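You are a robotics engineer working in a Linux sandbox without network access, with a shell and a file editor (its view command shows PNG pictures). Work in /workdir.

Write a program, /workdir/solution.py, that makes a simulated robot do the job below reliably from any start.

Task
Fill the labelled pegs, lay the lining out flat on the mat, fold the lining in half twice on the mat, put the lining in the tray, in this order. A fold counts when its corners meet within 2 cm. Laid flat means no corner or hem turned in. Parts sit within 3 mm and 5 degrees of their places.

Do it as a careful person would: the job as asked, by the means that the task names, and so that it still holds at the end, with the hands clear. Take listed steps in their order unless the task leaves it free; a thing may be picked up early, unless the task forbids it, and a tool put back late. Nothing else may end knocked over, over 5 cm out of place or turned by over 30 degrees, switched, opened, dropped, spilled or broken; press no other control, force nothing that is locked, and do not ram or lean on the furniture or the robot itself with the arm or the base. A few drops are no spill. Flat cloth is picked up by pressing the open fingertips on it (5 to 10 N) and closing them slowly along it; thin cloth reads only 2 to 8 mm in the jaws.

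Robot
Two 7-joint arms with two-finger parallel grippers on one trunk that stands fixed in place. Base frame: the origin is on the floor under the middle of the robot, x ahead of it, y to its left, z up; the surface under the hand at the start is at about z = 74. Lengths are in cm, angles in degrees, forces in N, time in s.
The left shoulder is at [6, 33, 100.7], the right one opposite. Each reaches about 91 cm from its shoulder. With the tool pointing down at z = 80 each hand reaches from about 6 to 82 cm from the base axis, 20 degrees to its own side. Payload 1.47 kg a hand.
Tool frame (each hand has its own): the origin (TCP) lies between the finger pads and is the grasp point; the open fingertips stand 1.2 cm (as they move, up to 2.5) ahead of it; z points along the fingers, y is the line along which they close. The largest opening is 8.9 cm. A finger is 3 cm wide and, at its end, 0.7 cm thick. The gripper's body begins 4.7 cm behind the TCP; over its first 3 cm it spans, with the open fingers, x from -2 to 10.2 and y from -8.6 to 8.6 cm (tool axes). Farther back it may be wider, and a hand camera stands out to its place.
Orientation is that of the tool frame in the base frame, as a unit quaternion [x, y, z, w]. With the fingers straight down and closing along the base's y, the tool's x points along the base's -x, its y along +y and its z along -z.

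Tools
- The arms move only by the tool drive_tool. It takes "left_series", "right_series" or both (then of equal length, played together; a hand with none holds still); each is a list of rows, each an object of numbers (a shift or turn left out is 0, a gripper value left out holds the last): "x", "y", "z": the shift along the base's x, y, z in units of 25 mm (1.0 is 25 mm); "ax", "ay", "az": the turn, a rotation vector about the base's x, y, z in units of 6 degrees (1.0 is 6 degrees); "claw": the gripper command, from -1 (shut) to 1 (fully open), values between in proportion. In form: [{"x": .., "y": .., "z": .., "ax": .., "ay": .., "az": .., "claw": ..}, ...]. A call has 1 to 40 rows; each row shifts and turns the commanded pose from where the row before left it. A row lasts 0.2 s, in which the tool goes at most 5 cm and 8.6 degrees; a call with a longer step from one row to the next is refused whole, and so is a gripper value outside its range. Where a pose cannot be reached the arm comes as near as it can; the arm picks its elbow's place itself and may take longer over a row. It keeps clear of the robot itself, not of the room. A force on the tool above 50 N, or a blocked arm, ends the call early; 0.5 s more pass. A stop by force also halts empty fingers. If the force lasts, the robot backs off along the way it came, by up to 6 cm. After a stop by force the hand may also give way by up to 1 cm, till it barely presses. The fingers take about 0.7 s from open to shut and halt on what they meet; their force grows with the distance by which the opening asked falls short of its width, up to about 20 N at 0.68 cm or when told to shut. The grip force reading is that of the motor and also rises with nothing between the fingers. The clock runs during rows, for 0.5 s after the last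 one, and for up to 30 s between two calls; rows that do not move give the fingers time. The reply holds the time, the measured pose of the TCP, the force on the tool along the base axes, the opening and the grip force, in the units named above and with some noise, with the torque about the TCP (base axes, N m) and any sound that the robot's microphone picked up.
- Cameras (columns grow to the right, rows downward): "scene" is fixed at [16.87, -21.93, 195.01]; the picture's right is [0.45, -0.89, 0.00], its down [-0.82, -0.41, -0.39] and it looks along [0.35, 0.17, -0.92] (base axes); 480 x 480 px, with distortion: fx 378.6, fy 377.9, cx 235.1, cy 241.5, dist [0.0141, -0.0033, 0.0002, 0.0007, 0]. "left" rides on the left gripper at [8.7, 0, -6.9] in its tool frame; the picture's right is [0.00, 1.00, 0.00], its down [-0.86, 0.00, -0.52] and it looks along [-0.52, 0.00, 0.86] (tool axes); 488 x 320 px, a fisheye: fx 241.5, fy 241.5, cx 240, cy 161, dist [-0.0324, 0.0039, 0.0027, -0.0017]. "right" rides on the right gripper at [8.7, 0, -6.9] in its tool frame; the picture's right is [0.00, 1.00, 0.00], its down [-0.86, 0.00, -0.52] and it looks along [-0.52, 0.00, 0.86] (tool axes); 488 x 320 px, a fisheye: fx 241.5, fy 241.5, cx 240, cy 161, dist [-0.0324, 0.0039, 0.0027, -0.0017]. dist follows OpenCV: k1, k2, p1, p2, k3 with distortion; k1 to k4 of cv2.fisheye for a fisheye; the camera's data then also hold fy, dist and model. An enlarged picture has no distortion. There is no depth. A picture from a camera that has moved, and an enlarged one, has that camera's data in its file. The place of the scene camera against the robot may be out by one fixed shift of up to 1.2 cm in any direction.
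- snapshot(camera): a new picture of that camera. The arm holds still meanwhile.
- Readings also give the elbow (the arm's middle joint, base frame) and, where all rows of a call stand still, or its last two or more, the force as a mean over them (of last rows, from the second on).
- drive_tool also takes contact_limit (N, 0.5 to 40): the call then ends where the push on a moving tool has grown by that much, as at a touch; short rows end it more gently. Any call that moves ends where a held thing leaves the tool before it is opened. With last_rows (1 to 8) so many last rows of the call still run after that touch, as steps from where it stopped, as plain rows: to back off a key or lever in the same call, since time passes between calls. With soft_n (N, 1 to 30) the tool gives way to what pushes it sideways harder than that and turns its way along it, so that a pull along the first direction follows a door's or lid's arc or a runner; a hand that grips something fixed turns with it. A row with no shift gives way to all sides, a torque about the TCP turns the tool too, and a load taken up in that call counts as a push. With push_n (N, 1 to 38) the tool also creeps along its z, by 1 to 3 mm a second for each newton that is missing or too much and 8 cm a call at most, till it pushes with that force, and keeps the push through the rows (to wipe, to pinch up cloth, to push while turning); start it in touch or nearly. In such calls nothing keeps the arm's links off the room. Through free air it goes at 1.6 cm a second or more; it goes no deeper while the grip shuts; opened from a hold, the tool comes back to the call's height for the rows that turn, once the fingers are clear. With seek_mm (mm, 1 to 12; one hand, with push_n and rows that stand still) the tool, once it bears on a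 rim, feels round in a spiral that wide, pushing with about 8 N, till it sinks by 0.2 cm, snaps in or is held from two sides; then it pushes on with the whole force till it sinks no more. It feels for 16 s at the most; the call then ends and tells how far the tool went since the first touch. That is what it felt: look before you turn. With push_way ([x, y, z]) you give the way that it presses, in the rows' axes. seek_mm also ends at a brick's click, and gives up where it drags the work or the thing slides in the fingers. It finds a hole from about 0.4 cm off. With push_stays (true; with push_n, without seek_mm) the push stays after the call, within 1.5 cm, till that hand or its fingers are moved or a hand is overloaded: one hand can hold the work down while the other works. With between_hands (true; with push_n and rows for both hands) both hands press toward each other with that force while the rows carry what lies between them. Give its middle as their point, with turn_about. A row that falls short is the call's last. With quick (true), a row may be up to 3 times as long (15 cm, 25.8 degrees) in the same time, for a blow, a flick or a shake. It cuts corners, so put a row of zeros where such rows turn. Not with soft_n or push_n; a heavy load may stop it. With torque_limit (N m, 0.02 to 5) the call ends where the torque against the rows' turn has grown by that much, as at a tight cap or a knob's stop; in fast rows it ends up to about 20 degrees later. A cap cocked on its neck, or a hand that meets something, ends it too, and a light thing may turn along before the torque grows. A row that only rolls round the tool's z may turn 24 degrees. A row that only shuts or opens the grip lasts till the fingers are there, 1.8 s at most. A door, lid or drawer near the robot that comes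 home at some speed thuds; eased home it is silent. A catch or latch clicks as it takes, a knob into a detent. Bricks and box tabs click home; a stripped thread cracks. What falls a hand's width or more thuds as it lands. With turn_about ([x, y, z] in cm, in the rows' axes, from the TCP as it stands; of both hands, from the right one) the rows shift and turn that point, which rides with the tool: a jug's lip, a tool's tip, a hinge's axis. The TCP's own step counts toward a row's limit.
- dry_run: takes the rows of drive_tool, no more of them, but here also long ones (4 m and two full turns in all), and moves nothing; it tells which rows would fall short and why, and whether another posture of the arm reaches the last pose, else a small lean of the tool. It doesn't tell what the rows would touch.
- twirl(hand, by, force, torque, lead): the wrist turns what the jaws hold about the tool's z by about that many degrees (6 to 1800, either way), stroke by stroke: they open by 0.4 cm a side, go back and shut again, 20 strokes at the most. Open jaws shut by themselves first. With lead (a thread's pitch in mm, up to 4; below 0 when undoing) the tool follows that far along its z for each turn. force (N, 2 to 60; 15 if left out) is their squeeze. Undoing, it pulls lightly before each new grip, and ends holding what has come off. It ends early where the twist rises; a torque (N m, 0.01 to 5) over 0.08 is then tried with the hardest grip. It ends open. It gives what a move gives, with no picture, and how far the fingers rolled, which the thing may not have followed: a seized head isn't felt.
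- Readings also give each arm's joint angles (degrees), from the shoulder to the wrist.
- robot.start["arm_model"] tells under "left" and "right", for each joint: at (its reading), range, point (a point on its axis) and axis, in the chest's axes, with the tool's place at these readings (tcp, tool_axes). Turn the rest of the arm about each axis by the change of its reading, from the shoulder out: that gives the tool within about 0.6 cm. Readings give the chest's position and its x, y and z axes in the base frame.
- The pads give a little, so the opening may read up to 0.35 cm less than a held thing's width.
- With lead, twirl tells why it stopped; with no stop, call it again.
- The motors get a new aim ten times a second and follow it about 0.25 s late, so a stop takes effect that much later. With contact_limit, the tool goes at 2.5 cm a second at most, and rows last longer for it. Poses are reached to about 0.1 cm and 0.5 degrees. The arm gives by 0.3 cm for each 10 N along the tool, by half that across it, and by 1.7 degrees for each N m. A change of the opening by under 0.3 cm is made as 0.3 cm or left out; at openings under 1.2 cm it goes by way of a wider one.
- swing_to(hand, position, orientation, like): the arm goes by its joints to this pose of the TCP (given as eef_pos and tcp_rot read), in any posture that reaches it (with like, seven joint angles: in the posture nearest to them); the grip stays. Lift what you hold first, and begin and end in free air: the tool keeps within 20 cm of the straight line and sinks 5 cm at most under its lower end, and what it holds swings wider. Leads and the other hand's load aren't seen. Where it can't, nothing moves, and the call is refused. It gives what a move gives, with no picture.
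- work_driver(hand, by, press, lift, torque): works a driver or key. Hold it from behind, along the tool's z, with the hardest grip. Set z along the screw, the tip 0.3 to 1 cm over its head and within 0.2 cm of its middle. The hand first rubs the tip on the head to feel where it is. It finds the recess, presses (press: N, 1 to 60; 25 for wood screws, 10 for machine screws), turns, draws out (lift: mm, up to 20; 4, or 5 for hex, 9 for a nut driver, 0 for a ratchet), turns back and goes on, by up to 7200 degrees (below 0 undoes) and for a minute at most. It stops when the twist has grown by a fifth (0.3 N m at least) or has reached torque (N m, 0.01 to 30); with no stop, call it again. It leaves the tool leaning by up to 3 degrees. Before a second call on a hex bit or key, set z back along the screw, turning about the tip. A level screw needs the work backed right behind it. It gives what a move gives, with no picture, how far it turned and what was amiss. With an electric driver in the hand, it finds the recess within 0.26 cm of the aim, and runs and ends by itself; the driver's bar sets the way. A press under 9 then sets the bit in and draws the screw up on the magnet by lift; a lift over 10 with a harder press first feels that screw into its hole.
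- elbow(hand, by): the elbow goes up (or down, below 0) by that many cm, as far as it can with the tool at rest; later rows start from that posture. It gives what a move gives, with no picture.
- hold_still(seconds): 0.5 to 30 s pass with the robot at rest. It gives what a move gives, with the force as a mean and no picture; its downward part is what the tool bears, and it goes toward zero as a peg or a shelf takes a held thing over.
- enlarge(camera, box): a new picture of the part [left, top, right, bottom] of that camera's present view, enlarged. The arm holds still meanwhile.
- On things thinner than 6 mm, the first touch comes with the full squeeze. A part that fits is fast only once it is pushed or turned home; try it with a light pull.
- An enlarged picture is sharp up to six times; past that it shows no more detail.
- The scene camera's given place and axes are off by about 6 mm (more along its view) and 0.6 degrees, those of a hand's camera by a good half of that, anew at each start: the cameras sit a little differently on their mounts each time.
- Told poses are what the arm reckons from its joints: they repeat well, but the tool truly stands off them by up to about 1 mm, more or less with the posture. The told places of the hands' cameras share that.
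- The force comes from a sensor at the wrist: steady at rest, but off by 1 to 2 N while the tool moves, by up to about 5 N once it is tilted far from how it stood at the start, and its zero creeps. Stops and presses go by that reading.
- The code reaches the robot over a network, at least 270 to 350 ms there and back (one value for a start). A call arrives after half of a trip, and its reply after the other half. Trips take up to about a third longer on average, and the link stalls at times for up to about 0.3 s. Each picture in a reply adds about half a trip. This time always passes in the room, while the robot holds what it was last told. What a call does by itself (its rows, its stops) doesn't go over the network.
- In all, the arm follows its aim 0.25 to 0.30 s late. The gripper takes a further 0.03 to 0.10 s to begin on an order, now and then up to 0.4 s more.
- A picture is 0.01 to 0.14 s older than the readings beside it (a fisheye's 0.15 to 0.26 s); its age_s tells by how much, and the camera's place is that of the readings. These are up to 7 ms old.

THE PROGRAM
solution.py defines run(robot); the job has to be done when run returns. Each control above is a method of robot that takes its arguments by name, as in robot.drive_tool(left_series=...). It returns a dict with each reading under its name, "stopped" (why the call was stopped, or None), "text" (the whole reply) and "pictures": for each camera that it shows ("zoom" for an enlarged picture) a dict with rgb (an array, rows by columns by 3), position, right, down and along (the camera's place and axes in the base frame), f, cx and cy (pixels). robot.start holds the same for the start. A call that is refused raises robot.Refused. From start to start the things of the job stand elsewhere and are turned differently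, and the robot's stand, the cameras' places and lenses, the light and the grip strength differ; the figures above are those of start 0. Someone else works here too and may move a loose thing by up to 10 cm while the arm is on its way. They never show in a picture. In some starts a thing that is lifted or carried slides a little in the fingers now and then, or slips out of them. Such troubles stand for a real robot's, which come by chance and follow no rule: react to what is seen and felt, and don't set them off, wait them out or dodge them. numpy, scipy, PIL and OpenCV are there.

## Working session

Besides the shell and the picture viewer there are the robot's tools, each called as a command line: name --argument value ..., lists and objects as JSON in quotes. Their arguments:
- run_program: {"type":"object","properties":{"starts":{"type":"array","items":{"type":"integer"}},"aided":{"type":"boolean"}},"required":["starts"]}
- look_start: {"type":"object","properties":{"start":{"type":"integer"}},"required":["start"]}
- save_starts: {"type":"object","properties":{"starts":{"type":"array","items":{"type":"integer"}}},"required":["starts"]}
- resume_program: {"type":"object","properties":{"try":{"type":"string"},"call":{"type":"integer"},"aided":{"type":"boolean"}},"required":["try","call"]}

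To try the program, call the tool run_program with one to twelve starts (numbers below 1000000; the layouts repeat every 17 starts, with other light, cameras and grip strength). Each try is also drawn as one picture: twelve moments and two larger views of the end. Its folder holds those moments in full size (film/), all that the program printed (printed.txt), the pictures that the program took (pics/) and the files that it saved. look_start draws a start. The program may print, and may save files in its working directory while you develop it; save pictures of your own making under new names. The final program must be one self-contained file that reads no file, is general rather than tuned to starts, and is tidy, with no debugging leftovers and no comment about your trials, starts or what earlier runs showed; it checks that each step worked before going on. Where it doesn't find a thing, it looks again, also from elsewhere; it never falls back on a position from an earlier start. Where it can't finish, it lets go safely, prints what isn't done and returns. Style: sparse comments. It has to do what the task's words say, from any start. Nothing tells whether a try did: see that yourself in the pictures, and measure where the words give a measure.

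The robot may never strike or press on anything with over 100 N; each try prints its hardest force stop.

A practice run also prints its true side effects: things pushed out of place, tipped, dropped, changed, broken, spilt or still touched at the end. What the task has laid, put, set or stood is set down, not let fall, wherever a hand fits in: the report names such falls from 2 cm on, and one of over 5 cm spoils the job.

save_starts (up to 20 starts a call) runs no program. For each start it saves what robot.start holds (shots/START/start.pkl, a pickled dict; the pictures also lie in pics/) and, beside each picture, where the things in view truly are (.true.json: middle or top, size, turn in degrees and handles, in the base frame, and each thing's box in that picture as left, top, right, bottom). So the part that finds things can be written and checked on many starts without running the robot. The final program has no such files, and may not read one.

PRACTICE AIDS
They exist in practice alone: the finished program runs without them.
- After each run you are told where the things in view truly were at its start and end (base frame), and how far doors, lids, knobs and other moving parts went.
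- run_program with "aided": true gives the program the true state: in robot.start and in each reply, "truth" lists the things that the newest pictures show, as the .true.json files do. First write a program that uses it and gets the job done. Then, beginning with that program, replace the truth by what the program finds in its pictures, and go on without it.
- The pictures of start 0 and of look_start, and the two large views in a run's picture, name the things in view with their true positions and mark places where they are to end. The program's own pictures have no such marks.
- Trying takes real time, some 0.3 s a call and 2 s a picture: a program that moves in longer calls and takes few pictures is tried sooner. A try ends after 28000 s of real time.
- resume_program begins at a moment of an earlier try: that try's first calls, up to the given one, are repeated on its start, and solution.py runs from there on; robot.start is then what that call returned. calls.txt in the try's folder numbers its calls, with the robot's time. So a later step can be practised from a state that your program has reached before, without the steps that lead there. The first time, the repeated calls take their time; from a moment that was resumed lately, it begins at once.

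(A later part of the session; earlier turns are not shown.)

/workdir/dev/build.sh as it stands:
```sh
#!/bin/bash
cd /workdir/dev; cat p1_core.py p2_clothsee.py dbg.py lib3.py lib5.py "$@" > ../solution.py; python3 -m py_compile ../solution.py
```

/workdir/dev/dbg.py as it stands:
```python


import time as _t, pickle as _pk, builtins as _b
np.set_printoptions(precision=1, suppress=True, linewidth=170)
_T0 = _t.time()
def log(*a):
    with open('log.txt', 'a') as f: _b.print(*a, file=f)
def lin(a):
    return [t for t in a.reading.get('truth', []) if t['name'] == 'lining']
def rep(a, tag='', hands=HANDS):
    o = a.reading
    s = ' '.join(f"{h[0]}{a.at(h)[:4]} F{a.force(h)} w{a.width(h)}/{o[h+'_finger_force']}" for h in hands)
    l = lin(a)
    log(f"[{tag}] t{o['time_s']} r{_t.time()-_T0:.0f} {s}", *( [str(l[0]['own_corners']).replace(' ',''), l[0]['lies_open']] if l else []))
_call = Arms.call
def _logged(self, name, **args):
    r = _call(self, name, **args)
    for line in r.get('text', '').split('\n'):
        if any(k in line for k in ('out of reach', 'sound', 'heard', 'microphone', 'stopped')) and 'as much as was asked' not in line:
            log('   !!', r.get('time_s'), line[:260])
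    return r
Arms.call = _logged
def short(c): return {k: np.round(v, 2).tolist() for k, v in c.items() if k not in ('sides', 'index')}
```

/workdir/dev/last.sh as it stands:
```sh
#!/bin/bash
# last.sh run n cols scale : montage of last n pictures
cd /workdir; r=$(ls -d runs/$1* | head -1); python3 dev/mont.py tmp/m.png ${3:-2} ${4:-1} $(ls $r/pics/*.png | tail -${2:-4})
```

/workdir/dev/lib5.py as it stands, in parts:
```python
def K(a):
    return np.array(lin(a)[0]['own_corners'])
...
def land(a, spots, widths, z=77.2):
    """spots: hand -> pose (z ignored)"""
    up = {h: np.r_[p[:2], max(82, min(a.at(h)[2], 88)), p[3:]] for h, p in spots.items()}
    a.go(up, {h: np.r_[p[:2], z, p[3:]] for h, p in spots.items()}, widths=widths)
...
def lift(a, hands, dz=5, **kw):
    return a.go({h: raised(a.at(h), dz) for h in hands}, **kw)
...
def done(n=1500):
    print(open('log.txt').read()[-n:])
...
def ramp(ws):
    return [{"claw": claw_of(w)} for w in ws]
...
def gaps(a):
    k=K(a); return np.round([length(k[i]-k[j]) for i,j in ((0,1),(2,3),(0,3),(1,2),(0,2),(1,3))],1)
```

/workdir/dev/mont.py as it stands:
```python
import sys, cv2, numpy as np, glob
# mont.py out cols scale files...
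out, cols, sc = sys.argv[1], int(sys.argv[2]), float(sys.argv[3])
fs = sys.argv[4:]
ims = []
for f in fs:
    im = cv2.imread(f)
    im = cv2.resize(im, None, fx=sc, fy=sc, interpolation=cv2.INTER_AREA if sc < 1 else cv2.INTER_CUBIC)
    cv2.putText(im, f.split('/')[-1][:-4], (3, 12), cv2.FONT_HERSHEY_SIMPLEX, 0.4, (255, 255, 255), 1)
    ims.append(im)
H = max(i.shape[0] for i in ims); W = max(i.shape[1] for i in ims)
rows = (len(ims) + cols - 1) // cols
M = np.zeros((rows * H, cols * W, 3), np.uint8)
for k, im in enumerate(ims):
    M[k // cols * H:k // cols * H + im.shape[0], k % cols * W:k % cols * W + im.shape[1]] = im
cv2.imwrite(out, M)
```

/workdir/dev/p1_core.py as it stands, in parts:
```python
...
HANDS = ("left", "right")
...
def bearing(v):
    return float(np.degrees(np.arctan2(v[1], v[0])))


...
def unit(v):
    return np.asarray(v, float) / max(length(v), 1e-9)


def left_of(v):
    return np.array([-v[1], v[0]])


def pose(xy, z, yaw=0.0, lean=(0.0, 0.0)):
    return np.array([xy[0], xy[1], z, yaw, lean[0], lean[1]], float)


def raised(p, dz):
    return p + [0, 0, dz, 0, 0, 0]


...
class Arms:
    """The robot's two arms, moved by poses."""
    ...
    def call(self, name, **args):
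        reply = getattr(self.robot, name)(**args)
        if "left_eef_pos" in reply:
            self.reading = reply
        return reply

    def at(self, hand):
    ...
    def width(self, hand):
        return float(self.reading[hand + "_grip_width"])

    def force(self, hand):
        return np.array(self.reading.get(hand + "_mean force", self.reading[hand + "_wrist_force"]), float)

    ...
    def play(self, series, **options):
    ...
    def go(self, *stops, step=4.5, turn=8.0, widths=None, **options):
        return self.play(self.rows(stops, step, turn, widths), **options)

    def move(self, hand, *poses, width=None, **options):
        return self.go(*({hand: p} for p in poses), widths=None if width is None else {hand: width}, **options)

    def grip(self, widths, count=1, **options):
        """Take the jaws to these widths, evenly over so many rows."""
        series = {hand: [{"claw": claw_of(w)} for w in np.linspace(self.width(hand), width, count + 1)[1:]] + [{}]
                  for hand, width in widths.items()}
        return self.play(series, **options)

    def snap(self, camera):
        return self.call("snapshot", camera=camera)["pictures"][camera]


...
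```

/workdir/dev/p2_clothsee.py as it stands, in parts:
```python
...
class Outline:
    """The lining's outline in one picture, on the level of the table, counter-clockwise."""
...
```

```bash
cd /workdir/dev; cat > e16.py <<'E'
def run(robot):
    a = Arms(robot)
    k0=K(a); k=k0[:,:2]
    mn,mf=k[3],k[0]
    u=unit(mf-mn); y=bearing(u); c=(mf+mn)/2
    a.go({'right':pose([41,-22],90,-270),'left':pose([41,22],92,270)})
    def st(w,h,box=None):
        log(w,a.at(h)[2],a.width(h),a.reading[h+'_finger_force'],(K(a)-k0)[:,0],lin(a)[0]['top_z'])
        if box: a.call('enlarge',camera=h,box=box)
    h='right'
    for d,W,E in ((17.5,4.4,2.0),(12,4.4,2.0),(7,4.4,2.0)):
        p=pose(c-d*left_of(u),79.5,y-270)
        a.move(h,p,raised(p,-2.6),width=W)
        a.play({h:[{}]*3+ramp(np.linspace(W,E,4)[1:])}, push_n=12)
        st(d,h)
        lift(a,[h],0.8)
        a.grip({h:W}); lift(a,[h],2.5)
    W=4.4
    land(a,{'left':pose(c-2.5*left_of(u),0,y+270),'right':pose(c-16.5*left_of(u),0,y-270)},{h:W for h in HANDS},z=76.9)
    a.play({h:[{}]*3+ramp(np.linspace(W,2,4)[1:]) for h in HANDS}, push_n=12)
    st('tent','left',[175,110,315,250])
    a.play({h:ramp(np.linspace(2,0,3)[1:])+[{}] for h in HANDS}, push_n=8)
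    st('shut','left',[175,110,315,250]); rep(a)
    P={h:a.at(h) for h in HANDS}
    def S(dx,z,l=0): return {h:np.r_[p[0]+dx,p[1],z,p[3],l,0] for h,p in P.items()}
    a.go(S(0,85),S(-10,94),step=2.5)
    rep(a,'up')
    a.go(S(-10,91.5),S(-4,90),S(3,85),S(10,79),S(12,77.5),step=2)
    rep(a,'down')
    a.grip({'left':3,'right':3},1)
    a.go(S(12,86),step=2)
    rep(a,'fold2',[]); log(gaps(a))
    a.call('enlarge',camera='left',box=[120,20,370,280])
    done(3500)
E
./build.sh e16.py
```

```text
(no output)
```

resume_program --try "027_start3" --call 116 --aided true

```text
start 3: the program ran to its end; ended at 324 s after 26 calls; force stops 0; side effects: none; picture: runs/033_start3/film.png
truly, at the start (base frame, cm): spool of red thread middle [31.9, 15.8, 77.3], turned -26.0 degrees; roll of teal binding middle [30.7, 33.3, 75.8], turned 163.0 degrees; roll of black webbing middle [32.5, 22.4, 76.0], turned -97.0 degrees; lining middle [49.7, 19.2, 76.0], its own corners [[46.0, 21.7, 74.1], [41.8, 11.9, 75.5], [58.5, 20.6, 74.1], [52.6, 33.5, 74.1]], 28% lying open; mat top [54.5, -8.0, 74.0], turned -90.0 degrees; tray top [37.7, -42.0, 74.5], turned -90.0 degrees; trimmings board middle [30.6, 25.6, 74.4], turned -102.0 degrees; leaflet middle [77.5, -13.3, 87.3], turned -72.0 degrees; tray middle [41.5, -42.0, 76.5], turned -90.0 degrees
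truly, at the end (base frame, cm): spool of red thread middle [32.0, 25.8, 77.3], turned -26.0 degrees; roll of teal binding middle [30.8, 43.3, 75.8], turned 163.0 degrees; roll of black webbing middle [32.6, 32.4, 76.0], turned -97.0 degrees; lining middle [48.9, -7.7, 74.6], its own corners [[42.9, 1.6, 75.3], [41.3, 0.1, 74.7], [39.5, -0.4, 75.2], [41.0, 0.7, 75.8]], 27% lying open; mat top [54.5, -8.0, 74.0], turned -90.0 degrees; tray top [37.7, -42.0, 74.5], turned -90.0 degrees; leaflet middle [77.5, -13.3, 87.3], turned -72.0 degrees; tray middle [41.5, -42.0, 76.5], turned -90.0 degrees; trimmings board middle [30.7, 35.6, 74.4], turned -102.0 degrees
17.5 76.71 2.0 0.9 [-0.1 -0.1  0.1  0. ] 75.6
   !! 277.2 stopped in row 1 (right hand): the held thing left the tool; the commanded pose is now the measured one
12 76.73 2.0 3.6 [-0.5 -0.6  0.6  0.6] 77.4
   !! 285.1 stopped in row 1 (right hand): the held thing left the tool; the commanded pose is now the measured one
7 76.75 2.05 2.8 [-1.4 -1.3  1.5  1.9] 78.5
tent 76.87 1.91 2.6 [-2.5 -2.3  2.3  3.2] 77.9
shut 76.84 0.4 21.4 [-3.2 -2.6  2.2  3.5] 78.0
[] t310.6 r125 l[ 41.5  -0.5  76.8 270.6] F[ 0.2 -1.   8. ] w0.4/21.4 r[  41.4  -14.2   76.7 -269.7] F[-0.2 -0.4  8. ] w0.84/3.7 [[54.0,1.4,74.1],[53.7,-0.8,74.1],[27.5,-0.2,74.1],[28.7,0.6,74.3]] 0.39
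[up] t314.1 r141 l[ 31.2  -0.3  93.4 270.6] F[ 0.1 -0.3 -0.3] w0.4/21.7 r[  31.2  -14.2   93.6 -269.5] F[0.2 0.2 0. ] w0.48/21.1 [[33.2,2.0,78.5],[31.4,-0.3,77.0],[30.2,-0.7,76.2],[30.5,0.3,78.0]] 0.08
[down] t318.6 r166 l[ 53.8  -0.5  77.8 270.5] F[ 0.  -0.2  3.9] w0.44/22.0 r[  53.5  -14.2   77.7 -269.6] F[-0.9 -0.1  3.4] w0.48/20.5 [[42.7,1.6,75.2],[41.2,0.0,74.5],[39.3,-0.4,75.1],[40.9,0.6,75.6]] 0.22
[fold2] t323.6 r187  [[42.9,1.6,75.3],[41.3,0.1,74.7],[39.5,-0.4,75.2],[41.0,0.7,75.8]] 0.27
[2.3 2.  2.2 1.9 3.9 1.3]
```

```bash
cd /workdir; dev/last.sh 033 3 3 1
```

```text
(no output)
```

View /workdir/tmp/m.png

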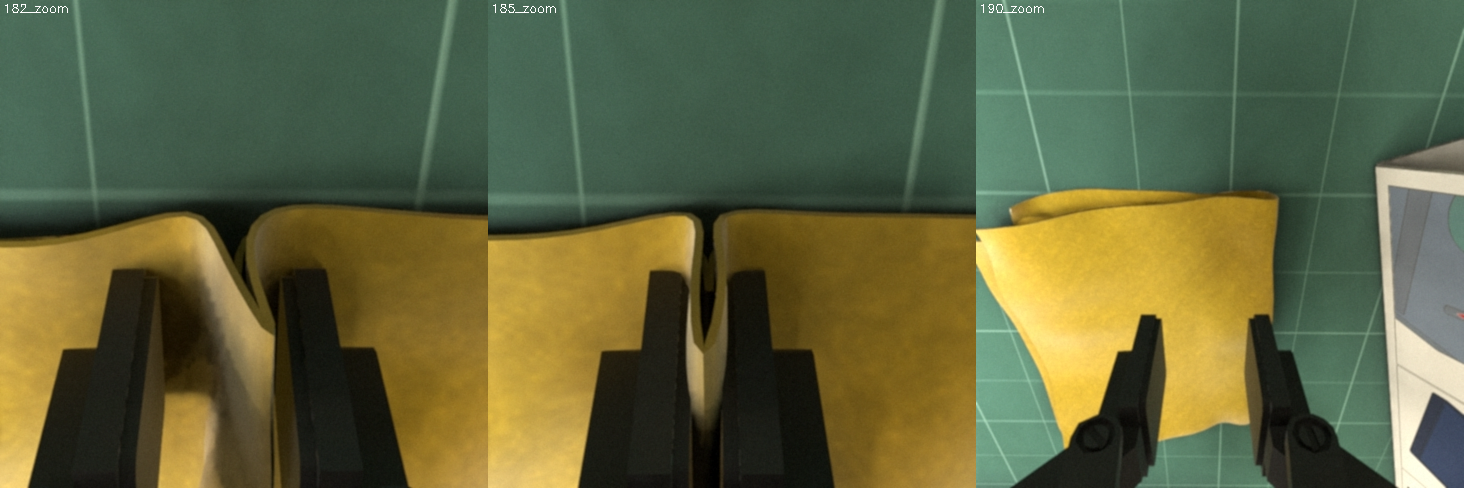

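```bash
cd /workdir/dev
cat > e17.py <<'E'
def run(robot):
    a = Arms(robot)
    h='right'
    a.go({'right':pose([35,-5],88,-90),'left':pose([38,35],100,20)})
    for n,push,W in ((4,12,4.2),(8,24,4.2),(12,34,4.2),(16,24,7.2)):
        k0=K(a); k=k0[:,:2]
        u=unit(k[0]-k[3]); y=bearing(u)
        c=k[0]-(32-n*1.6)*u
        def st(w,box=None):
            d=(K(a)-k0)[:,0]
            log(n,push,W,w,round(a.at(h)[2],2),a.width(h),a.reading[h+'_finger_force'],d,'outer %.1f inner %.1f'%(d[3]-d[0],d[2]-d[1]),lin(a)[0]['top_z'],a.force(h))
            if box: a.call('enlarge',camera=h,box=box)
        p=pose(c-2.2*left_of(u),79.5,y-90)
        a.move(h,p,raised(p,-2.7),width=W)
        m=int((W-2)/0.8)+1
        a.play({h:[{}]*5+ramp(np.linspace(W,2,m+1)[1:])}, push_n=push)
        st('tent',[175,110,315,250])
        a.play({h:ramp(np.linspace(2,0,3)[1:])+[{}]}, push_n=push)
        st('shut',[175,110,315,250])
        a.play({h:[{}]+ramp(np.linspace(0.5,W+0.3,5)[1:])}, push_n=8)
        st('open')
        lift(a,[h],4)
    done(3500)
E
./build.sh e17.py
```

```text
(no output)
```

resume_program --try "027_start3" --call 116 --aided true

```text
start 3: the program ran to its end; ended at 404 s after 29 calls; force stops 0; side effects: none; picture: runs/034_start3/film.png
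truly, at the start (base frame, cm): spool of red thread middle [31.9, 15.8, 77.3], turned -26.0 degrees; roll of teal binding middle [30.7, 33.3, 75.8], turned 163.0 degrees; roll of black webbing middle [32.5, 22.4, 76.0], turned -97.0 degrees; lining middle [49.7, 19.2, 76.0], its own corners [[46.0, 21.7, 74.1], [41.8, 11.9, 75.5], [58.5, 20.6, 74.1], [52.6, 33.5, 74.1]], 28% lying open; mat top [54.5, -8.0, 74.0], turned -90.0 degrees; tray top [37.7, -42.0, 74.5], turned -90.0 degrees; trimmings board middle [30.6, 25.6, 74.4], turned -102.0 degrees; leaflet middle [77.5, -13.3, 87.3], turned -72.0 degrees; tray middle [41.5, -42.0, 76.5], turned -90.0 degrees
truly, at the end (base frame, cm): spool of red thread middle [32.0, 25.8, 77.3], turned -26.0 degrees; roll of teal binding middle [30.8, 43.3, 75.8], turned 163.0 degrees; roll of black webbing middle [32.6, 32.4, 76.0], turned -97.0 degrees; lining middle [41.9, -4.4, 74.4], its own corners [[51.5, 6.4, 74.1], [53.1, 3.1, 74.1], [28.4, 5.5, 74.1], [28.3, 6.0, 74.3]], 45% lying open; mat top [54.5, -8.0, 74.0], turned -90.0 degrees; tray top [37.7, -42.0, 74.5], turned -90.0 degrees; trimmings board middle [30.7, 35.6, 74.4], turned -102.0 degrees; leaflet middle [77.5, -13.3, 87.3], turned -72.0 degrees
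4 12 4.2 tent 76.77 1.91 2.6 [-0.8 -0.5  1.   1.3] outer 2.1 inner 1.5 75.7 [-1.  -0.8 11.8]
4 12 4.2 shut 76.71 0.29 9.5 [-1.6 -0.5  0.9  2. ] outer 3.6 inner 1.4 75.8 [ 0.7  0.1 11.8]
4 12 4.2 open 76.51 4.55 0.3 [-1.6 -0.5  0.1  0.2] outer 1.8 inner 0.6 75.7 [0.2 0.4 7.5]
8 24 4.2 tent 76.77 2.2 3.9 [-0.5 -0.2  1.4  1.4] outer 1.9 inner 1.6 75.7 [-2.2 -2.2 21.2]
8 24 4.2 shut 76.72 0.29 21.6 [-1.5 -0.9  2.3  2.4] outer 3.9 inner 3.2 76.0 [ 0.8 -0.  23.2]
8 24 4.2 open 76.59 4.29 1.6 [-0.9 -0.4  0.2  0.2] outer 1.1 inner 0.6 75.7 [0.3 0.3 9.6]
12 34 4.2 tent 75.21 5.57 10.7 [-1.3 -1.1  2.   2. ] outer 3.3 inner 3.1 76.3 [-0.9 -1.1 23.8]
12 34 4.2 shut 72.2 9.15 3.7 [-1.4 -1.1  1.8  1.8] outer 3.2 inner 2.9 76.3 [-1.7 -3.4 33.9]
12 34 4.2 open 72.71 8.8 2.7 [-1.6 -1.3  1.7  1.7] outer 3.3 inner 3.0 76.3 [1.6 0.1 8.5]
   !! 335.5 stopped in row 1 (right hand): the held thing left the tool; the commanded pose is now the measured one
16 24 7.2 tent 72.16 9.13 4.0 [-0.9 -0.8  1.4  1.4] outer 2.3 inner 2.2 76.9 [ 0.5 -1.1 22.8]
16 24 7.2 shut 72.16 9.13 3.6 [-0.9 -0.8  1.4  1.4] outer 2.3 inner 2.2 76.9 [ 0.6 -0.6 23.9]
16 24 7.2 open 73.7 8.16 2.6 [-1.3 -0.8  1.2  1.2] outer 2.5 inner 2.0 76.9 [0.5 0.  9. ]
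   !! 404.0 stopped in row 1 (right hand): the held thing left the tool; the commanded pose is now the measured one
```

```bash
cd /workdir; python3 dev/mont.py tmp/m.png 3 0.8 $(ls runs/034_start3/pics/*.png | tail -8 | head -6)
```

```text
(no output)
```

View /workdir/tmp/m.png

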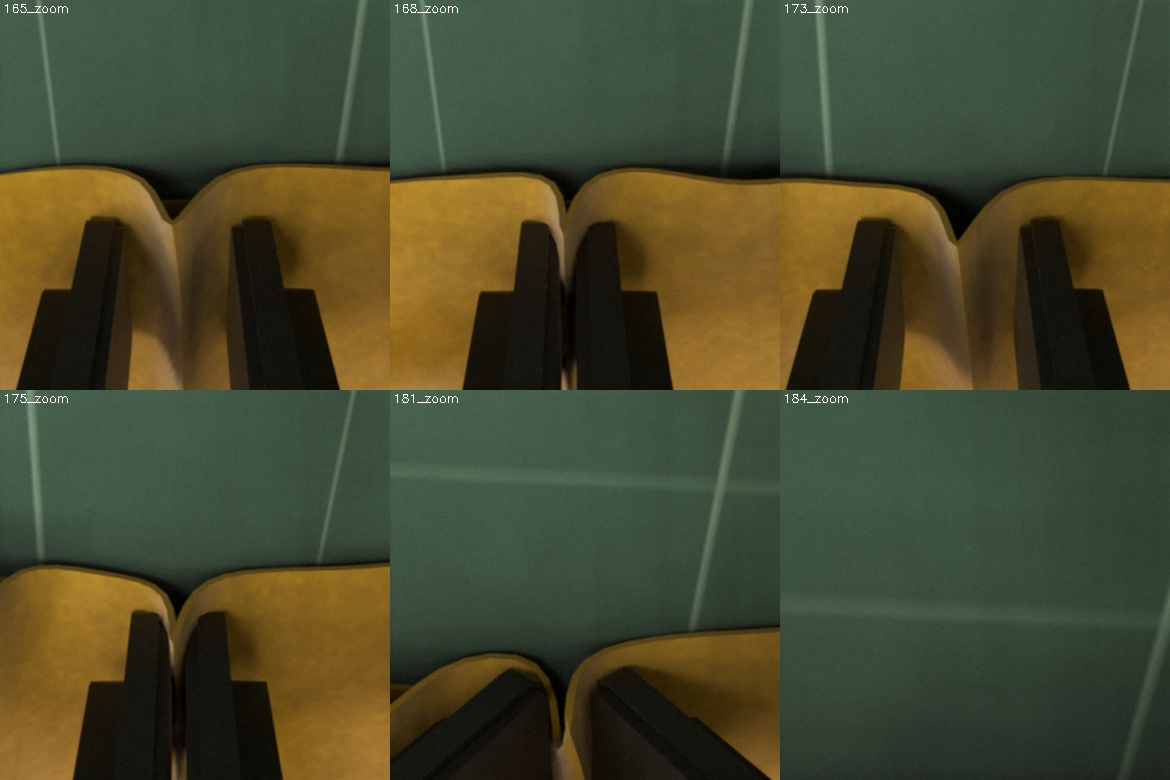

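```bash
cd /workdir/dev
cat > e18.py <<'E'
def run(robot):
    a = Arms(robot)
    k0=K(a); k=k0[:,:2]
    mn,mf=k[3],k[0]
    u=unit(mf-mn); y=bearing(u); c=(mf+mn)/2
    log(k0)
    a.go({'right':pose([41,-22],90,-270),'left':pose([41,22],92,270)})
    def st(w,h,box=None):
        d=(K(a)-k0)[:,0]
        log(w,round(a.at(h)[2],2),a.width(h),a.reading[h+'_finger_force'],d,'outer %.1f inner %.1f'%(d[3]-d[0],d[2]-d[1]),lin(a)[0]['top_z'])
        if box: a.call('enlarge',camera=h,box=box)
    W=6.6; B=[175,110,315,250]
    land(a,{'left':pose(c-2.2*left_of(u),0,y+270),'right':pose(c-16.5*left_of(u),0,y-270)},{h:W for h in HANDS},z=76.5)
    a.play({h:[{}]*4+ramp(np.linspace(W,4,4)[1:]) for h in HANDS}, push_n=18)
    st('tent','left',B)
    a.play({h:ramp(np.linspace(4,2,4)[1:]) for h in HANDS}, push_n=18)
    st('tent','left',B)
    a.play({h:ramp(np.linspace(2,0,3)[1:])+[{}] for h in HANDS}, push_n=18)
    st('shut','left',B); rep(a)
    lift(a,HANDS,1.5); st('eased','left',B); rep(a)
    P={h:a.at(h) for h in HANDS}
    def S(dx,z,l=0): return {h:np.r_[p[0]+dx,p[1],z,p[3],l,0] for h,p in P.items()}
    a.go(S(0,85),S(-10,94),step=2.5)
    rep(a,'up')
    a.go(S(-10,91.5),S(-4,90),S(3,85),S(10,79),S(12,77.5),step=2)
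    rep(a,'down')
    a.grip({'left':3,'right':3},1)
    a.go(S(12,86),step=2)
    rep(a,'fold2',[]); log(gaps(a))
    a.call('enlarge',camera='left',box=[60,20,330,290])
    done(3500)
E
./build.sh e18.py
```

```text
(no output)
```

resume_program --try "027_start3" --call 116 --aided true

```text
start 3: the program ran to its end; ended at 298 s after 15 calls; force stops 0; side effects: none; picture: runs/035_start3/film.png
truly, at the start (base frame, cm): spool of red thread middle [31.9, 15.8, 77.3], turned -26.0 degrees; roll of teal binding middle [30.7, 33.3, 75.8], turned 163.0 degrees; roll of black webbing middle [32.5, 22.4, 76.0], turned -97.0 degrees; lining middle [49.7, 19.2, 76.0], its own corners [[46.0, 21.7, 74.1], [41.8, 11.9, 75.5], [58.5, 20.6, 74.1], [52.6, 33.5, 74.1]], 28% lying open; mat top [54.5, -8.0, 74.0], turned -90.0 degrees; tray top [37.7, -42.0, 74.5], turned -90.0 degrees; trimmings board middle [30.6, 25.6, 74.4], turned -102.0 degrees; leaflet middle [77.5, -13.3, 87.3], turned -72.0 degrees; tray middle [41.5, -42.0, 76.5], turned -90.0 degrees
truly, at the end (base frame, cm): spool of red thread middle [32.0, 25.8, 77.3], turned -26.0 degrees; roll of teal binding middle [30.8, 43.3, 75.8], turned 163.0 degrees; roll of black webbing middle [32.6, 32.4, 76.0], turned -97.0 degrees; lining middle [44.8, -9.9, 74.7], its own corners [[38.9, 1.7, 75.0], [41.2, -8.9, 74.1], [31.8, -8.0, 74.1], [39.7, 1.7, 74.7]], 32% lying open; mat top [54.5, -8.0, 74.0], turned -90.0 degrees; tray top [37.7, -42.0, 74.5], turned -90.0 degrees; leaflet middle [77.5, -13.3, 87.3], turned -72.0 degrees; tray middle [41.5, -42.0, 76.5], turned -90.0 degrees; trimmings board middle [30.7, 35.6, 74.4], turned -102.0 degrees
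[[57.2  2.3 74.1]
 [56.3  0.3 74.1]
 [25.3  1.4 74.1]
 [25.2  2.1 74.3]]
tent 76.55 4.25 4.2 [-1.2 -1.1  2.8  2.9] outer 4.1 inner 3.9 76.2
tent 76.85 2.09 2.2 [-1.7 -1.6  3.1  3.2] outer 4.9 inner 4.7 76.3
shut 76.85 1.28 20.3 [-2.3 -2.   3.1  3.2] outer 5.5 inner 5.1 76.3
[] t284.8 r71 l[ 41.6  -0.4  76.8 270.3] F[-1.2 -0.5 18.7] w1.28/20.3 r[  41.5  -14.2   76.7 -269.4] F[-1.6  0.5 18.1] w1.17/21.8 [[54.9,2.2,74.1],[54.3,0.1,74.1],[28.4,1.5,74.1],[28.4,2.2,74.3]] 0.42
eased 77.19 1.23 18.9 [-2.2 -1.9  2.6  2.7] outer 4.9 inner 4.5 76.8
[] t286.3 r80 l[ 41.2  -0.   77.2 270.3] F[ 0.1 -1.8 -0.2] w1.23/18.9 r[  41.2  -14.3   77.5 -269.4] F[0.1 1.5 0.1] w1.17/21.3 [[55.0,2.5,74.1],[54.4,0.4,74.1],[27.9,1.5,74.1],[27.9,2.2,74.3]] 0.43
[up] t289.7 r95 l[ 31.2   0.   94.  270.4] F[ 0.  -1.6 -0.2] w1.23/19.3 r[  31.2  -14.2   94.  -269.4] F[ 0.1  1.4 -0.3] w1.12/21.3 [[32.1,2.0,76.9],[37.5,-8.3,74.9],[26.9,-5.1,74.1],[31.1,1.5,78.3]] 0.14
[down] t294.3 r115 l[ 53.2   0.   77.5 270.3] F[ 0.  -1.7  0.1] w1.23/19.0 r[  53.3  -14.3   77.5 -269.4] F[-0.2  1.4  0.7] w1.12/21.2 [[39.0,1.6,75.1],[41.2,-8.9,74.1],[31.9,-8.0,74.1],[39.7,1.7,74.7]] 0.3
[fold2] t297.7 r125  [[38.9,1.7,75.0],[41.2,-8.9,74.1],[31.8,-8.0,74.1],[39.7,1.7,74.7]] 0.32
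[10.9 12.5  0.9  9.4 12.1 10.7]
```

```bash
cd /workdir; python3 dev/mont.py tmp/m.png 3 0.8 $(ls runs/035_start3/pics/*.png | tail -5)
```

```text
(no output)
```

View /workdir/tmp/m.png

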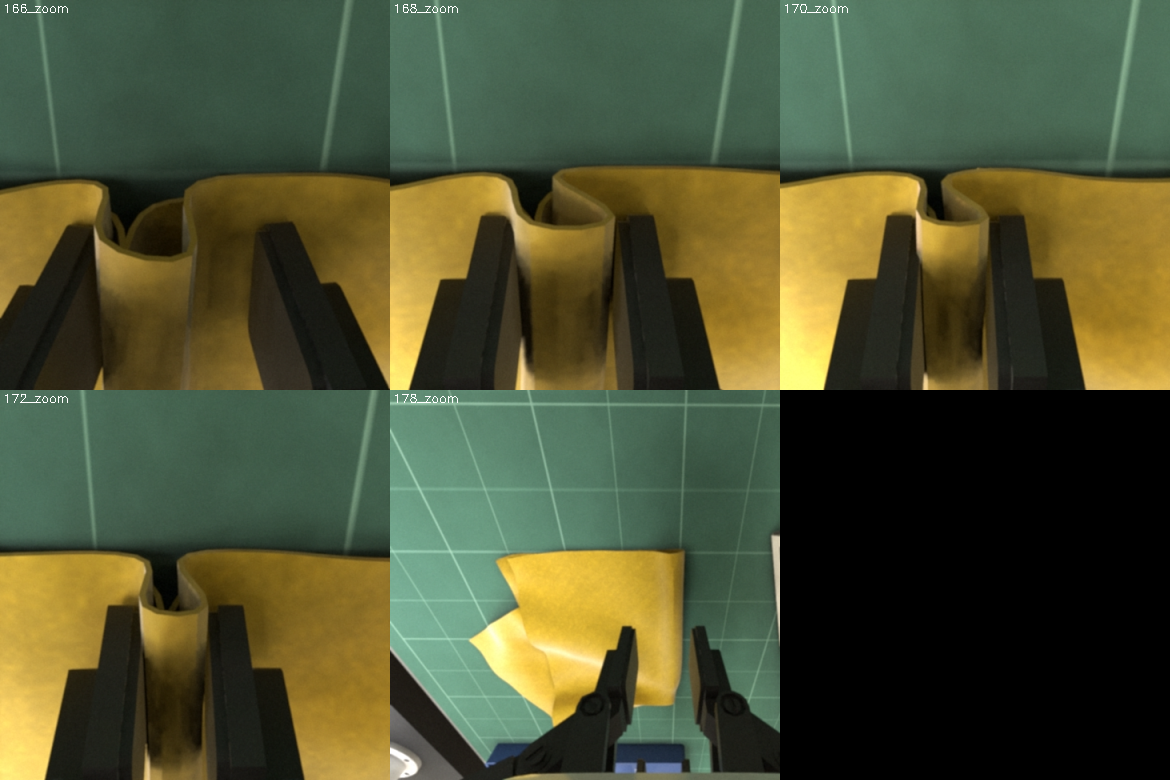

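```bash
cd /workdir; tail -5 runs/033_start3/calls.txt | cut -c1-200
cd dev; cat > e19.py <<'E'
def run(robot):
    a = Arms(robot)
    a.go({'left':pose([45,30],100,270),'right':pose([45,-3],100,-270)},widths={'right':8.9})
    a.move('right',pose([44,-4],95,-90))
    a.call('enlarge',camera='right',box=[130,20,360,250])
    a.go({'right':pose([38,-6],86,-45)},widths={'right':0})
    # backstop at the crest with the left hand
    a.go({'left':pose([58,-1],86,90,[-25,0]),'right':pose([36,-0.3],86,-90,[25,0])},widths={'left':0,'right':0})
    a.go({'left':pose([57,-1],76.6,90,[-25,0]),'right':pose([36,-0.3],76.6,-90,[25,0])})
    a.go({'left':pose([57,-1],75,90,[-25,0]),'right':pose([36,-0.3],76.6,-90,[25,0])},step=0.5,contact_limit=2)
    rep(a,'touch')
    z=a.at('left')[2]+0.12
    a.go({'left':pose([56.2,-1],z,90,[-25,0]),'right':pose([36,-0.3],z,-90,[25,0])})
    for x in (38,39,40,41,42):
        a.move('right',pose([x,-0.3],z,-90,[25,0]),step=0.7)
        rep(a,'jog',['right']); log(gaps(a))
    a.move('right',pose([37,-0.3],z,-90,[25,0]),step=1)
    lift(a,HANDS,8)
    rep(a,'end',[]); log(gaps(a))
    a.go({'left':pose([45,30],100,270)})
    a.move('right',pose([44,-4],95,-90),width=8.9)
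    a.call('enlarge',camera='right',box=[130,20,360,250])
    done(3500)
E
./build.sh e19.py
```

```text
138 314.1 s drive_tool
139 318.6 s drive_tool
140 321.8 s drive_tool
141 323.6 s drive_tool
142 323.9 s enlarge
```

```bash
cd /workdir/dev; cat > e19.py <<'E'
def run(robot):
    a = Arms(robot)
    a.go({'left':pose([45,30],100,270),'right':pose([45,-3],100,-270)},widths={'right':8.9})
    a.move('right',pose([44,-6],102,0,[-10,0]))
    a.call('enlarge',camera='right',box=[130,0,360,230])
    o=Outline(a.snap('right'))
    P=o.points; cx=P[abs(P[:,1]+1.5)<1,0].max(); log('crest',cx)
    a.go({'right':pose([36,-6],86,-45),'left':pose([60,15],92,90)},widths={'right':0})
    L=lambda x,z: pose([x+0.97+0.7,-1.2],z,90,[-25,0])
    R=lambda x,z: pose([x-0.97-0.7,-0.3],z,-90,[25,0])
    a.go({'left':L(cx+1.5,84),'right':R(37,84)},widths={'left':0,'right':0})
    a.go({'left':L(cx+1.5,77),'right':R(37,77)})
    a.move('left',L(cx+1.5,75),step=0.5,contact_limit=2)
    zl=a.at('left')[2]+0.12
    a.move('right',R(37,75),step=0.5,contact_limit=2)
    z=a.at('right')[2]+0.12
    rep(a,'touch')
    lift(a,HANDS,1)
    a.go({'left':L(cx,zl),'right':R(37,z)})
    for x in (39,40,41,42,43):
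        a.move('right',R(x,z),step=0.7)
        rep(a,'jog',['right']); log(gaps(a))
    a.call('enlarge',camera='right',box=[150,70,340,280])
    a.move('right',R(38,z),step=1)
    lift(a,HANDS,8)
    rep(a,'end',[]); log(gaps(a))
    a.go({'left':pose([45,30],100,90)})
    a.move('right',pose([44,-6],102,0,[-10,0]),width=8.9)
    a.call('enlarge',camera='right',box=[130,0,360,230])
    done(3500)
E
./build.sh e19.py
```

```text
(no output)
```

resume_program --try "033_start3" --call 141 --aided true

```text
start 3: the program ran to its end; ended at 370 s after 22 calls; force stops 0; side effects: none; picture: runs/036_start3/film.png
truly, at the start (base frame, cm): spool of red thread middle [31.9, 15.8, 77.3], turned -26.0 degrees; roll of teal binding middle [30.7, 33.3, 75.8], turned 163.0 degrees; roll of black webbing middle [32.5, 22.4, 76.0], turned -97.0 degrees; lining middle [49.7, 19.2, 76.0], its own corners [[46.0, 21.7, 74.1], [41.8, 11.9, 75.5], [58.5, 20.6, 74.1], [52.6, 33.5, 74.1]], 28% lying open; mat top [54.5, -8.0, 74.0], turned -90.0 degrees; tray top [37.7, -42.0, 74.5], turned -90.0 degrees; trimmings board middle [30.6, 25.6, 74.4], turned -102.0 degrees; leaflet middle [77.5, -13.3, 87.3], turned -72.0 degrees; tray middle [41.5, -42.0, 76.5], turned -90.0 degrees
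truly, at the end (base frame, cm): spool of red thread middle [32.0, 25.8, 77.3], turned -26.0 degrees; roll of teal binding middle [30.8, 43.3, 75.8], turned 163.0 degrees; roll of black webbing middle [32.6, 32.4, 76.0], turned -97.0 degrees; lining middle [48.9, -7.7, 74.6], its own corners [[42.8, 1.5, 75.3], [40.8, -0.5, 74.7], [39.9, -0.4, 75.4], [41.3, 0.8, 75.8]], 27% lying open; mat top [54.5, -8.0, 74.0], turned -90.0 degrees; tray top [37.7, -42.0, 74.5], turned -90.0 degrees; trimmings board middle [30.7, 35.6, 74.4], turned -102.0 degrees; leaflet middle [77.5, -13.3, 87.3], turned -72.0 degrees
crest 58.41008490891191
   !! 342.7 left hand out of reach, approached as far as the arm can: row 6 (row 6: the arm is stretched; short by 0.4 cm and 0.0 degrees)
   !! 343.9 left hand out of reach, approached as far as the arm can: row 1 (row 1: the arm is stretched; short by 3.3 cm and 2.0 degrees)
   !! 345.4 left hand out of reach, approached as far as the arm can: row 3 (row 3: the arm is stretched; short by 0.5 cm and 0.0 degrees)
[touch] t348.4 r209 l[61.   1.1 83.3 90.2] F[-0.1 -0.2 -0.2] w0.0/17.4 r[ 35.4  -0.3  76.4 -89.4] F[ 0.6 -0.2  0.6] w0.0/17.8 [[42.9,1.6,75.3],[41.3,0.1,74.7],[39.5,-0.4,75.2],[41.0,0.7,75.8]] 0.27
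   !! 351.1 left hand out of reach, approached as far as the arm can: row 1 (row 1: the arm is stretched; short by 2.4 cm and 3.0 degrees)
[jog] t352.5 r213 r[ 37.4  -0.2  76.5 -90.1] F[ 0.5 -0.1  0.5] w0.0/17.7 [[42.9,1.6,75.3],[41.3,0.1,74.7],[39.5,-0.4,75.2],[41.0,0.7,75.8]] 0.27
[2.3 2.  2.2 1.9 3.9 1.3]
[jog] t353.8 r217 r[ 38.3  -0.3  76.6 -90. ] F[ 0.4 -0.1  0.4] w0.0/17.6 [[43.0,1.6,75.3],[41.4,0.1,74.7],[39.7,-0.3,75.1],[41.1,0.7,75.8]] 0.27
[2.3 1.9 2.2 1.8 3.8 1.3]
[jog] t355.1 r221 r[ 39.4  -0.4  76.5 -89.8] F[0.3 0.  0.6] w0.0/17.1 [[43.2,1.5,75.4],[42.0,0.2,74.7],[40.8,-0.5,75.3],[41.3,0.4,76.5]] 0.26
[1.9 1.6 2.5 1.5 3.1 1.9]
[jog] t356.4 r225 r[ 40.3  -0.2  76.6 -90. ] F[0.4 0.3 0.4] w0.0/17.6 [[44.2,1.3,75.6],[42.9,0.2,74.9],[41.7,-0.3,75.3],[41.8,0.4,76.5]] 0.26
[1.8 1.4 2.7 1.4 3.  2. ]
[jog] t357.6 r228 r[ 41.4  -0.3  76.6 -89.8] F[0.2 0.2 0.4] w0.0/17.9 [[44.4,1.3,75.6],[42.9,-0.3,75.0],[42.9,-0.3,75.1],[42.8,0.4,76.6]] 0.26
[2.3 1.7 2.1 0.1 2.2 1.7]
   !! 362.2 left hand out of reach, approached as far as the arm can: row 1 (row 1: the arm is stretched; short by 2.0 cm and 0.0 degrees)
[end] t362.2 r238  [[42.8,1.5,75.3],[40.8,-0.5,74.7],[39.9,-0.4,75.4],[41.3,0.8,75.8]] 0.27
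[2.9 1.9 1.7 1.1 3.5 1.8]
```

```bash
cd /workdir; python3 dev/mont.py tmp/m.png 3 1 $(ls runs/036_start3/pics/*zoom.png | tail -3)
```

```text
(no output)
```

View /workdir/tmp/m.png

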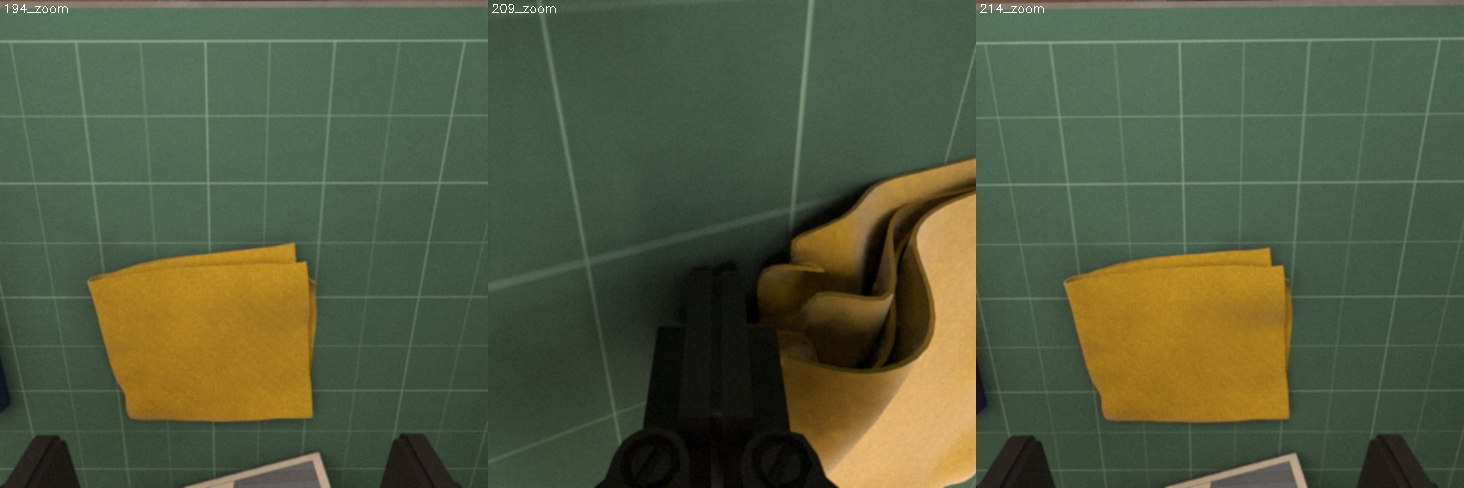

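```bash
cd /workdir/dev
cat > e20.py <<'E'
def run(robot):
    a = Arms(robot)
    k0=K(a); k=k0[:,:2]
    mn,mf=k[3],k[0]
    u=unit(mf-mn); y=bearing(u); c=(mf+mn)/2
    a.go({'right':pose([41,-22],90,-270),'left':pose([41,22],92,270)})
    def st(w,h,box=None):
        d=(K(a)-k0)[:,0]
        log(w,round(a.at(h)[2],2),a.width(h),a.reading[h+'_finger_force'],d,'outer %.1f inner %.1f'%(d[3]-d[0],d[2]-d[1]),lin(a)[0]['top_z'])
        if box: a.call('enlarge',camera=h,box=box)
    W=4.2; B=[175,110,315,250]; PUSH=22
    land(a,{'left':pose(c-2.6*left_of(u),0,y+270),'right':pose(c-16.5*left_of(u),0,y-270)},{h:W for h in HANDS},z=76.8)
    a.play({h:[{}]*5+ramp(np.linspace(W,2,4)[1:]) for h in HANDS}, push_n=PUSH)
    st('tent','left',B)
    a.play({h:ramp(np.linspace(2,0,3)[1:])+[{}] for h in HANDS}, push_n=PUSH)
    st('shut','left',B); rep(a)
    lift(a,HANDS,2.5); st('eased','left',B); rep(a)
    P={h:a.at(h) for h in HANDS}
    def S(dx,z,l=0): return {h:np.r_[p[0]+dx,p[1],z,p[3],l,0] for h,p in P.items()}
    a.go(S(0,85),S(-10,95),step=2.5)
    rep(a,'up')
    a.go(S(-10,93),S(-4,91.5,-10),S(3,86,-25),S(10,80,-40),S(13,78,-40),step=2)
    rep(a,'down')
    a.grip({'left':2.5,'right':2.5},1)
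    a.go(S(16,82,-40),S(12,90),step=2)
    rep(a,'fold2',[]); log(gaps(a))
    a.call('enlarge',camera='left',box=[60,20,330,290])
    done(3500)
E
./build.sh e20.py
```

```text
(no output)
```

resume_program --try "027_start3" --call 116 --aided true

```text
start 3: the program ran to its end; ended at 299 s after 13 calls; force stops 0; side effects: bundle lining is still touched; picture: runs/037_start3/film.png
truly, at the start (base frame, cm): spool of red thread middle [31.9, 15.8, 77.3], turned -26.0 degrees; roll of teal binding middle [30.7, 33.3, 75.8], turned 163.0 degrees; roll of black webbing middle [32.5, 22.4, 76.0], turned -97.0 degrees; lining middle [49.7, 19.2, 76.0], its own corners [[46.0, 21.7, 74.1], [41.8, 11.9, 75.5], [58.5, 20.6, 74.1], [52.6, 33.5, 74.1]], 28% lying open; mat top [54.5, -8.0, 74.0], turned -90.0 degrees; tray top [37.7, -42.0, 74.5], turned -90.0 degrees; trimmings board middle [30.6, 25.6, 74.4], turned -102.0 degrees; leaflet middle [77.5, -13.3, 87.3], turned -72.0 degrees; tray middle [41.5, -42.0, 76.5], turned -90.0 degrees
truly, at the end (base frame, cm): spool of red thread middle [32.0, 25.8, 77.3], turned -26.0 degrees; roll of teal binding middle [30.8, 43.3, 75.8], turned 163.0 degrees; roll of black webbing middle [32.6, 32.4, 76.0], turned -97.0 degrees; lining middle [45.2, -9.7, 74.8], its own corners [[39.5, 1.9, 75.3], [34.5, -6.3, 75.1], [32.1, -13.2, 74.2], [37.7, -1.0, 74.2]], 30% lying open; mat top [54.5, -8.0, 74.0], turned -90.0 degrees; tray top [37.7, -42.0, 74.5], turned -90.0 degrees; leaflet middle [77.5, -13.3, 87.3], turned -72.0 degrees; tray middle [41.5, -42.0, 76.5], turned -90.0 degrees; trimmings board middle [30.7, 35.6, 74.4], turned -102.0 degrees
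tent 76.83 2.09 3.5 [-0.9 -0.8  1.6  1.5] outer 2.4 inner 2.4 75.8
shut 76.79 0.4 7.3 [-1.6 -1.4  2.3  2.4] outer 4.0 inner 3.7 76.1
[] t285.8 r70 l[ 41.6  -0.8  76.8 270.2] F[-2.  -0.2 21.9] w0.4/7.3 r[  41.8  -14.1   76.7 -269.8] F[ 0.2  1.3 21.8] w0.48/21.7 [[55.6,2.2,74.1],[54.9,0.1,74.1],[27.6,1.4,74.1],[27.6,1.8,74.3]] 0.44
eased 77.96 0.29 5.2 [-1.9 -1.5  2.1  2.2] outer 4.1 inner 3.6 77.3
[] t287.4 r78 l[ 41.2  -0.3  78.  270.3] F[-0.1 -0.7 -0.5] w0.29/5.2 r[  41.3  -14.2   78.1 -269.6] F[-0.2  1.1  0. ] w0.44/21.8 [[55.3,2.2,74.1],[54.8,0.0,74.1],[27.4,0.8,74.1],[27.4,1.3,74.3]] 0.43
[up] t290.5 r90 l[ 31.2  -0.3  95.1 270.3] F[ 0.  -0.6  0. ] w0.29/5.1 r[  31.3  -14.2   95.1 -269.7] F[ 0.   0.7 -0.3] w0.44/22.1 [[30.5,2.0,78.5],[32.8,-5.6,74.1],[29.4,-9.9,74.1],[29.0,-1.2,78.6]] 0.09
   !! 295.1 left hand out of reach, approached as far as the arm can: row 18 (row 18: the arm is stretched; short by 1.5 cm and 0.0 degrees)
[down] t295.1 r115 l[ 53.   -0.3  78.8 270.3] F[-0.1 -1.2 -0.2] w0.29/5.1 r[  54.2  -14.2   78.  -269.3] F[-0.5  0.8  0.2] w0.44/22.2 [[39.5,1.9,75.3],[34.5,-6.3,75.1],[32.1,-13.3,74.3],[37.7,-1.0,74.2]] 0.28
   !! 298.0 left hand out of reach, approached as far as the arm can: row 1 (row 1: the arm is stretched; short by 1.6 cm and 0.0 degrees)
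[fold2] t298.0 r126  [[39.5,1.9,75.3],[34.5,-6.3,75.1],[32.1,-13.3,74.2],[37.7,-1.0,74.2]] 0.3
[ 9.6 13.5  3.6  7.5 16.9  6.3]
```

```bash
cd /workdir; python3 dev/mont.py tmp/m.png 4 0.75 $(ls runs/037_start3/pics/*zoom.png | tail -4)
```

```text
(no output)
```

View /workdir/tmp/m.png

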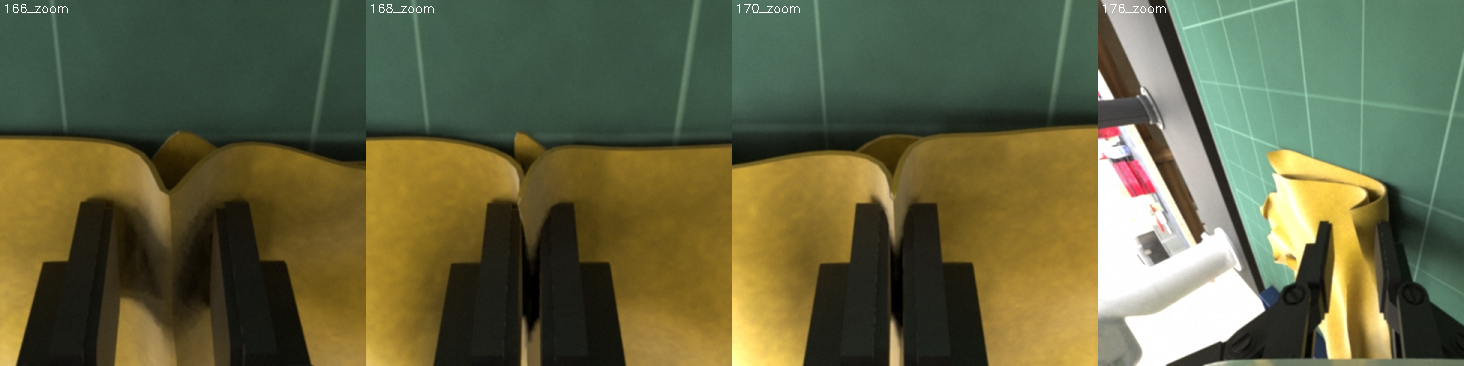

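```bash
cd /workdir/dev
cat > e21.py <<'E'
def run(robot):
    a = Arms(robot)
    k0=K(a); k=k0[:,:2]
    mn,mf=k[3],k[0]
    u=unit(mf-mn); y=bearing(u); c=(mf+mn)/2; v=left_of(u)
    a.go({'right':pose([41,-22],90,-270),'left':pose([41,22],92,90,[0,-55])})
    def st(w,h,box=None):
        d=(K(a)-k0)[:,0]
        log(w,round(a.at(h)[2],2),a.width(h),a.reading[h+'_finger_force'],d,'outer %.1f inner %.1f'%(d[3]-d[0],d[2]-d[1]),lin(a)[0]['top_z'])
        if box: a.call('enlarge',camera=h,box=box)
    h='right'
    for d,W,E in ((17.5,4.4,2.0),(12,4.4,2.0),(7,4.4,2.0)):
        p=pose(c-d*v,79.5,y-270)
        a.move(h,p,raised(p,-2.6),width=W)
        a.play({h:[{}]*3+ramp(np.linspace(W,E,4)[1:])}, push_n=12)
        st(d,h)
        lift(a,[h],0.8)
        a.grip({h:W}); lift(a,[h],2.5)
    B=[150,70,340,260]
    lean=-55*v
    land(a,{'right':pose(c-16.5*v,0,y-270)},{'right':5},z=76.8)
    a.grip({'right':0})
    a.move('left',pose(c+4*v,84,y+90,lean),pose(c-2.2*v,77.2,y+90,lean),width=8.9)
    st('landed','left',B)
    a.play({'left':[{}]*5+ramp(np.linspace(8.9,4,6)[1:])}, push_n=10, push_way=[0,0,-1])
    st('tent','left',B)
    a.play({'left':ramp(np.linspace(4,0,5)[1:])+[{}]}, push_n=10, push_way=[0,0,-1])
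    st('shut','left',B); rep(a)
    a.snap('right')
    P={h:a.at(h) for h in HANDS}
    def S(dx,z,l=0): return {h:np.r_[p[0]+dx,p[1],z+p[2]-76.8,p[3],p[4]+l,p[5]] for h,p in P.items()}
    a.go(S(0,84),S(-10,91),step=2.5)
    rep(a,'up')
    a.go(S(-10,89),S(-5,88),S(1,84),S(7,79),S(9,77.8),step=2)
    rep(a,'down')
    a.grip({'left':4,'right':4},1)
    a.go({'left':S(9,80)['left']+[0,6,0,0,0,0],'right':S(9,86)['right']},step=2)
    rep(a,'fold2',[]); log(gaps(a),lin(a)[0]['top_z'])
    a.call('enlarge',camera='left',box=[60,0,330,270])
    done(3500)
E
./build.sh e21.py
```

```text
(no output)
```

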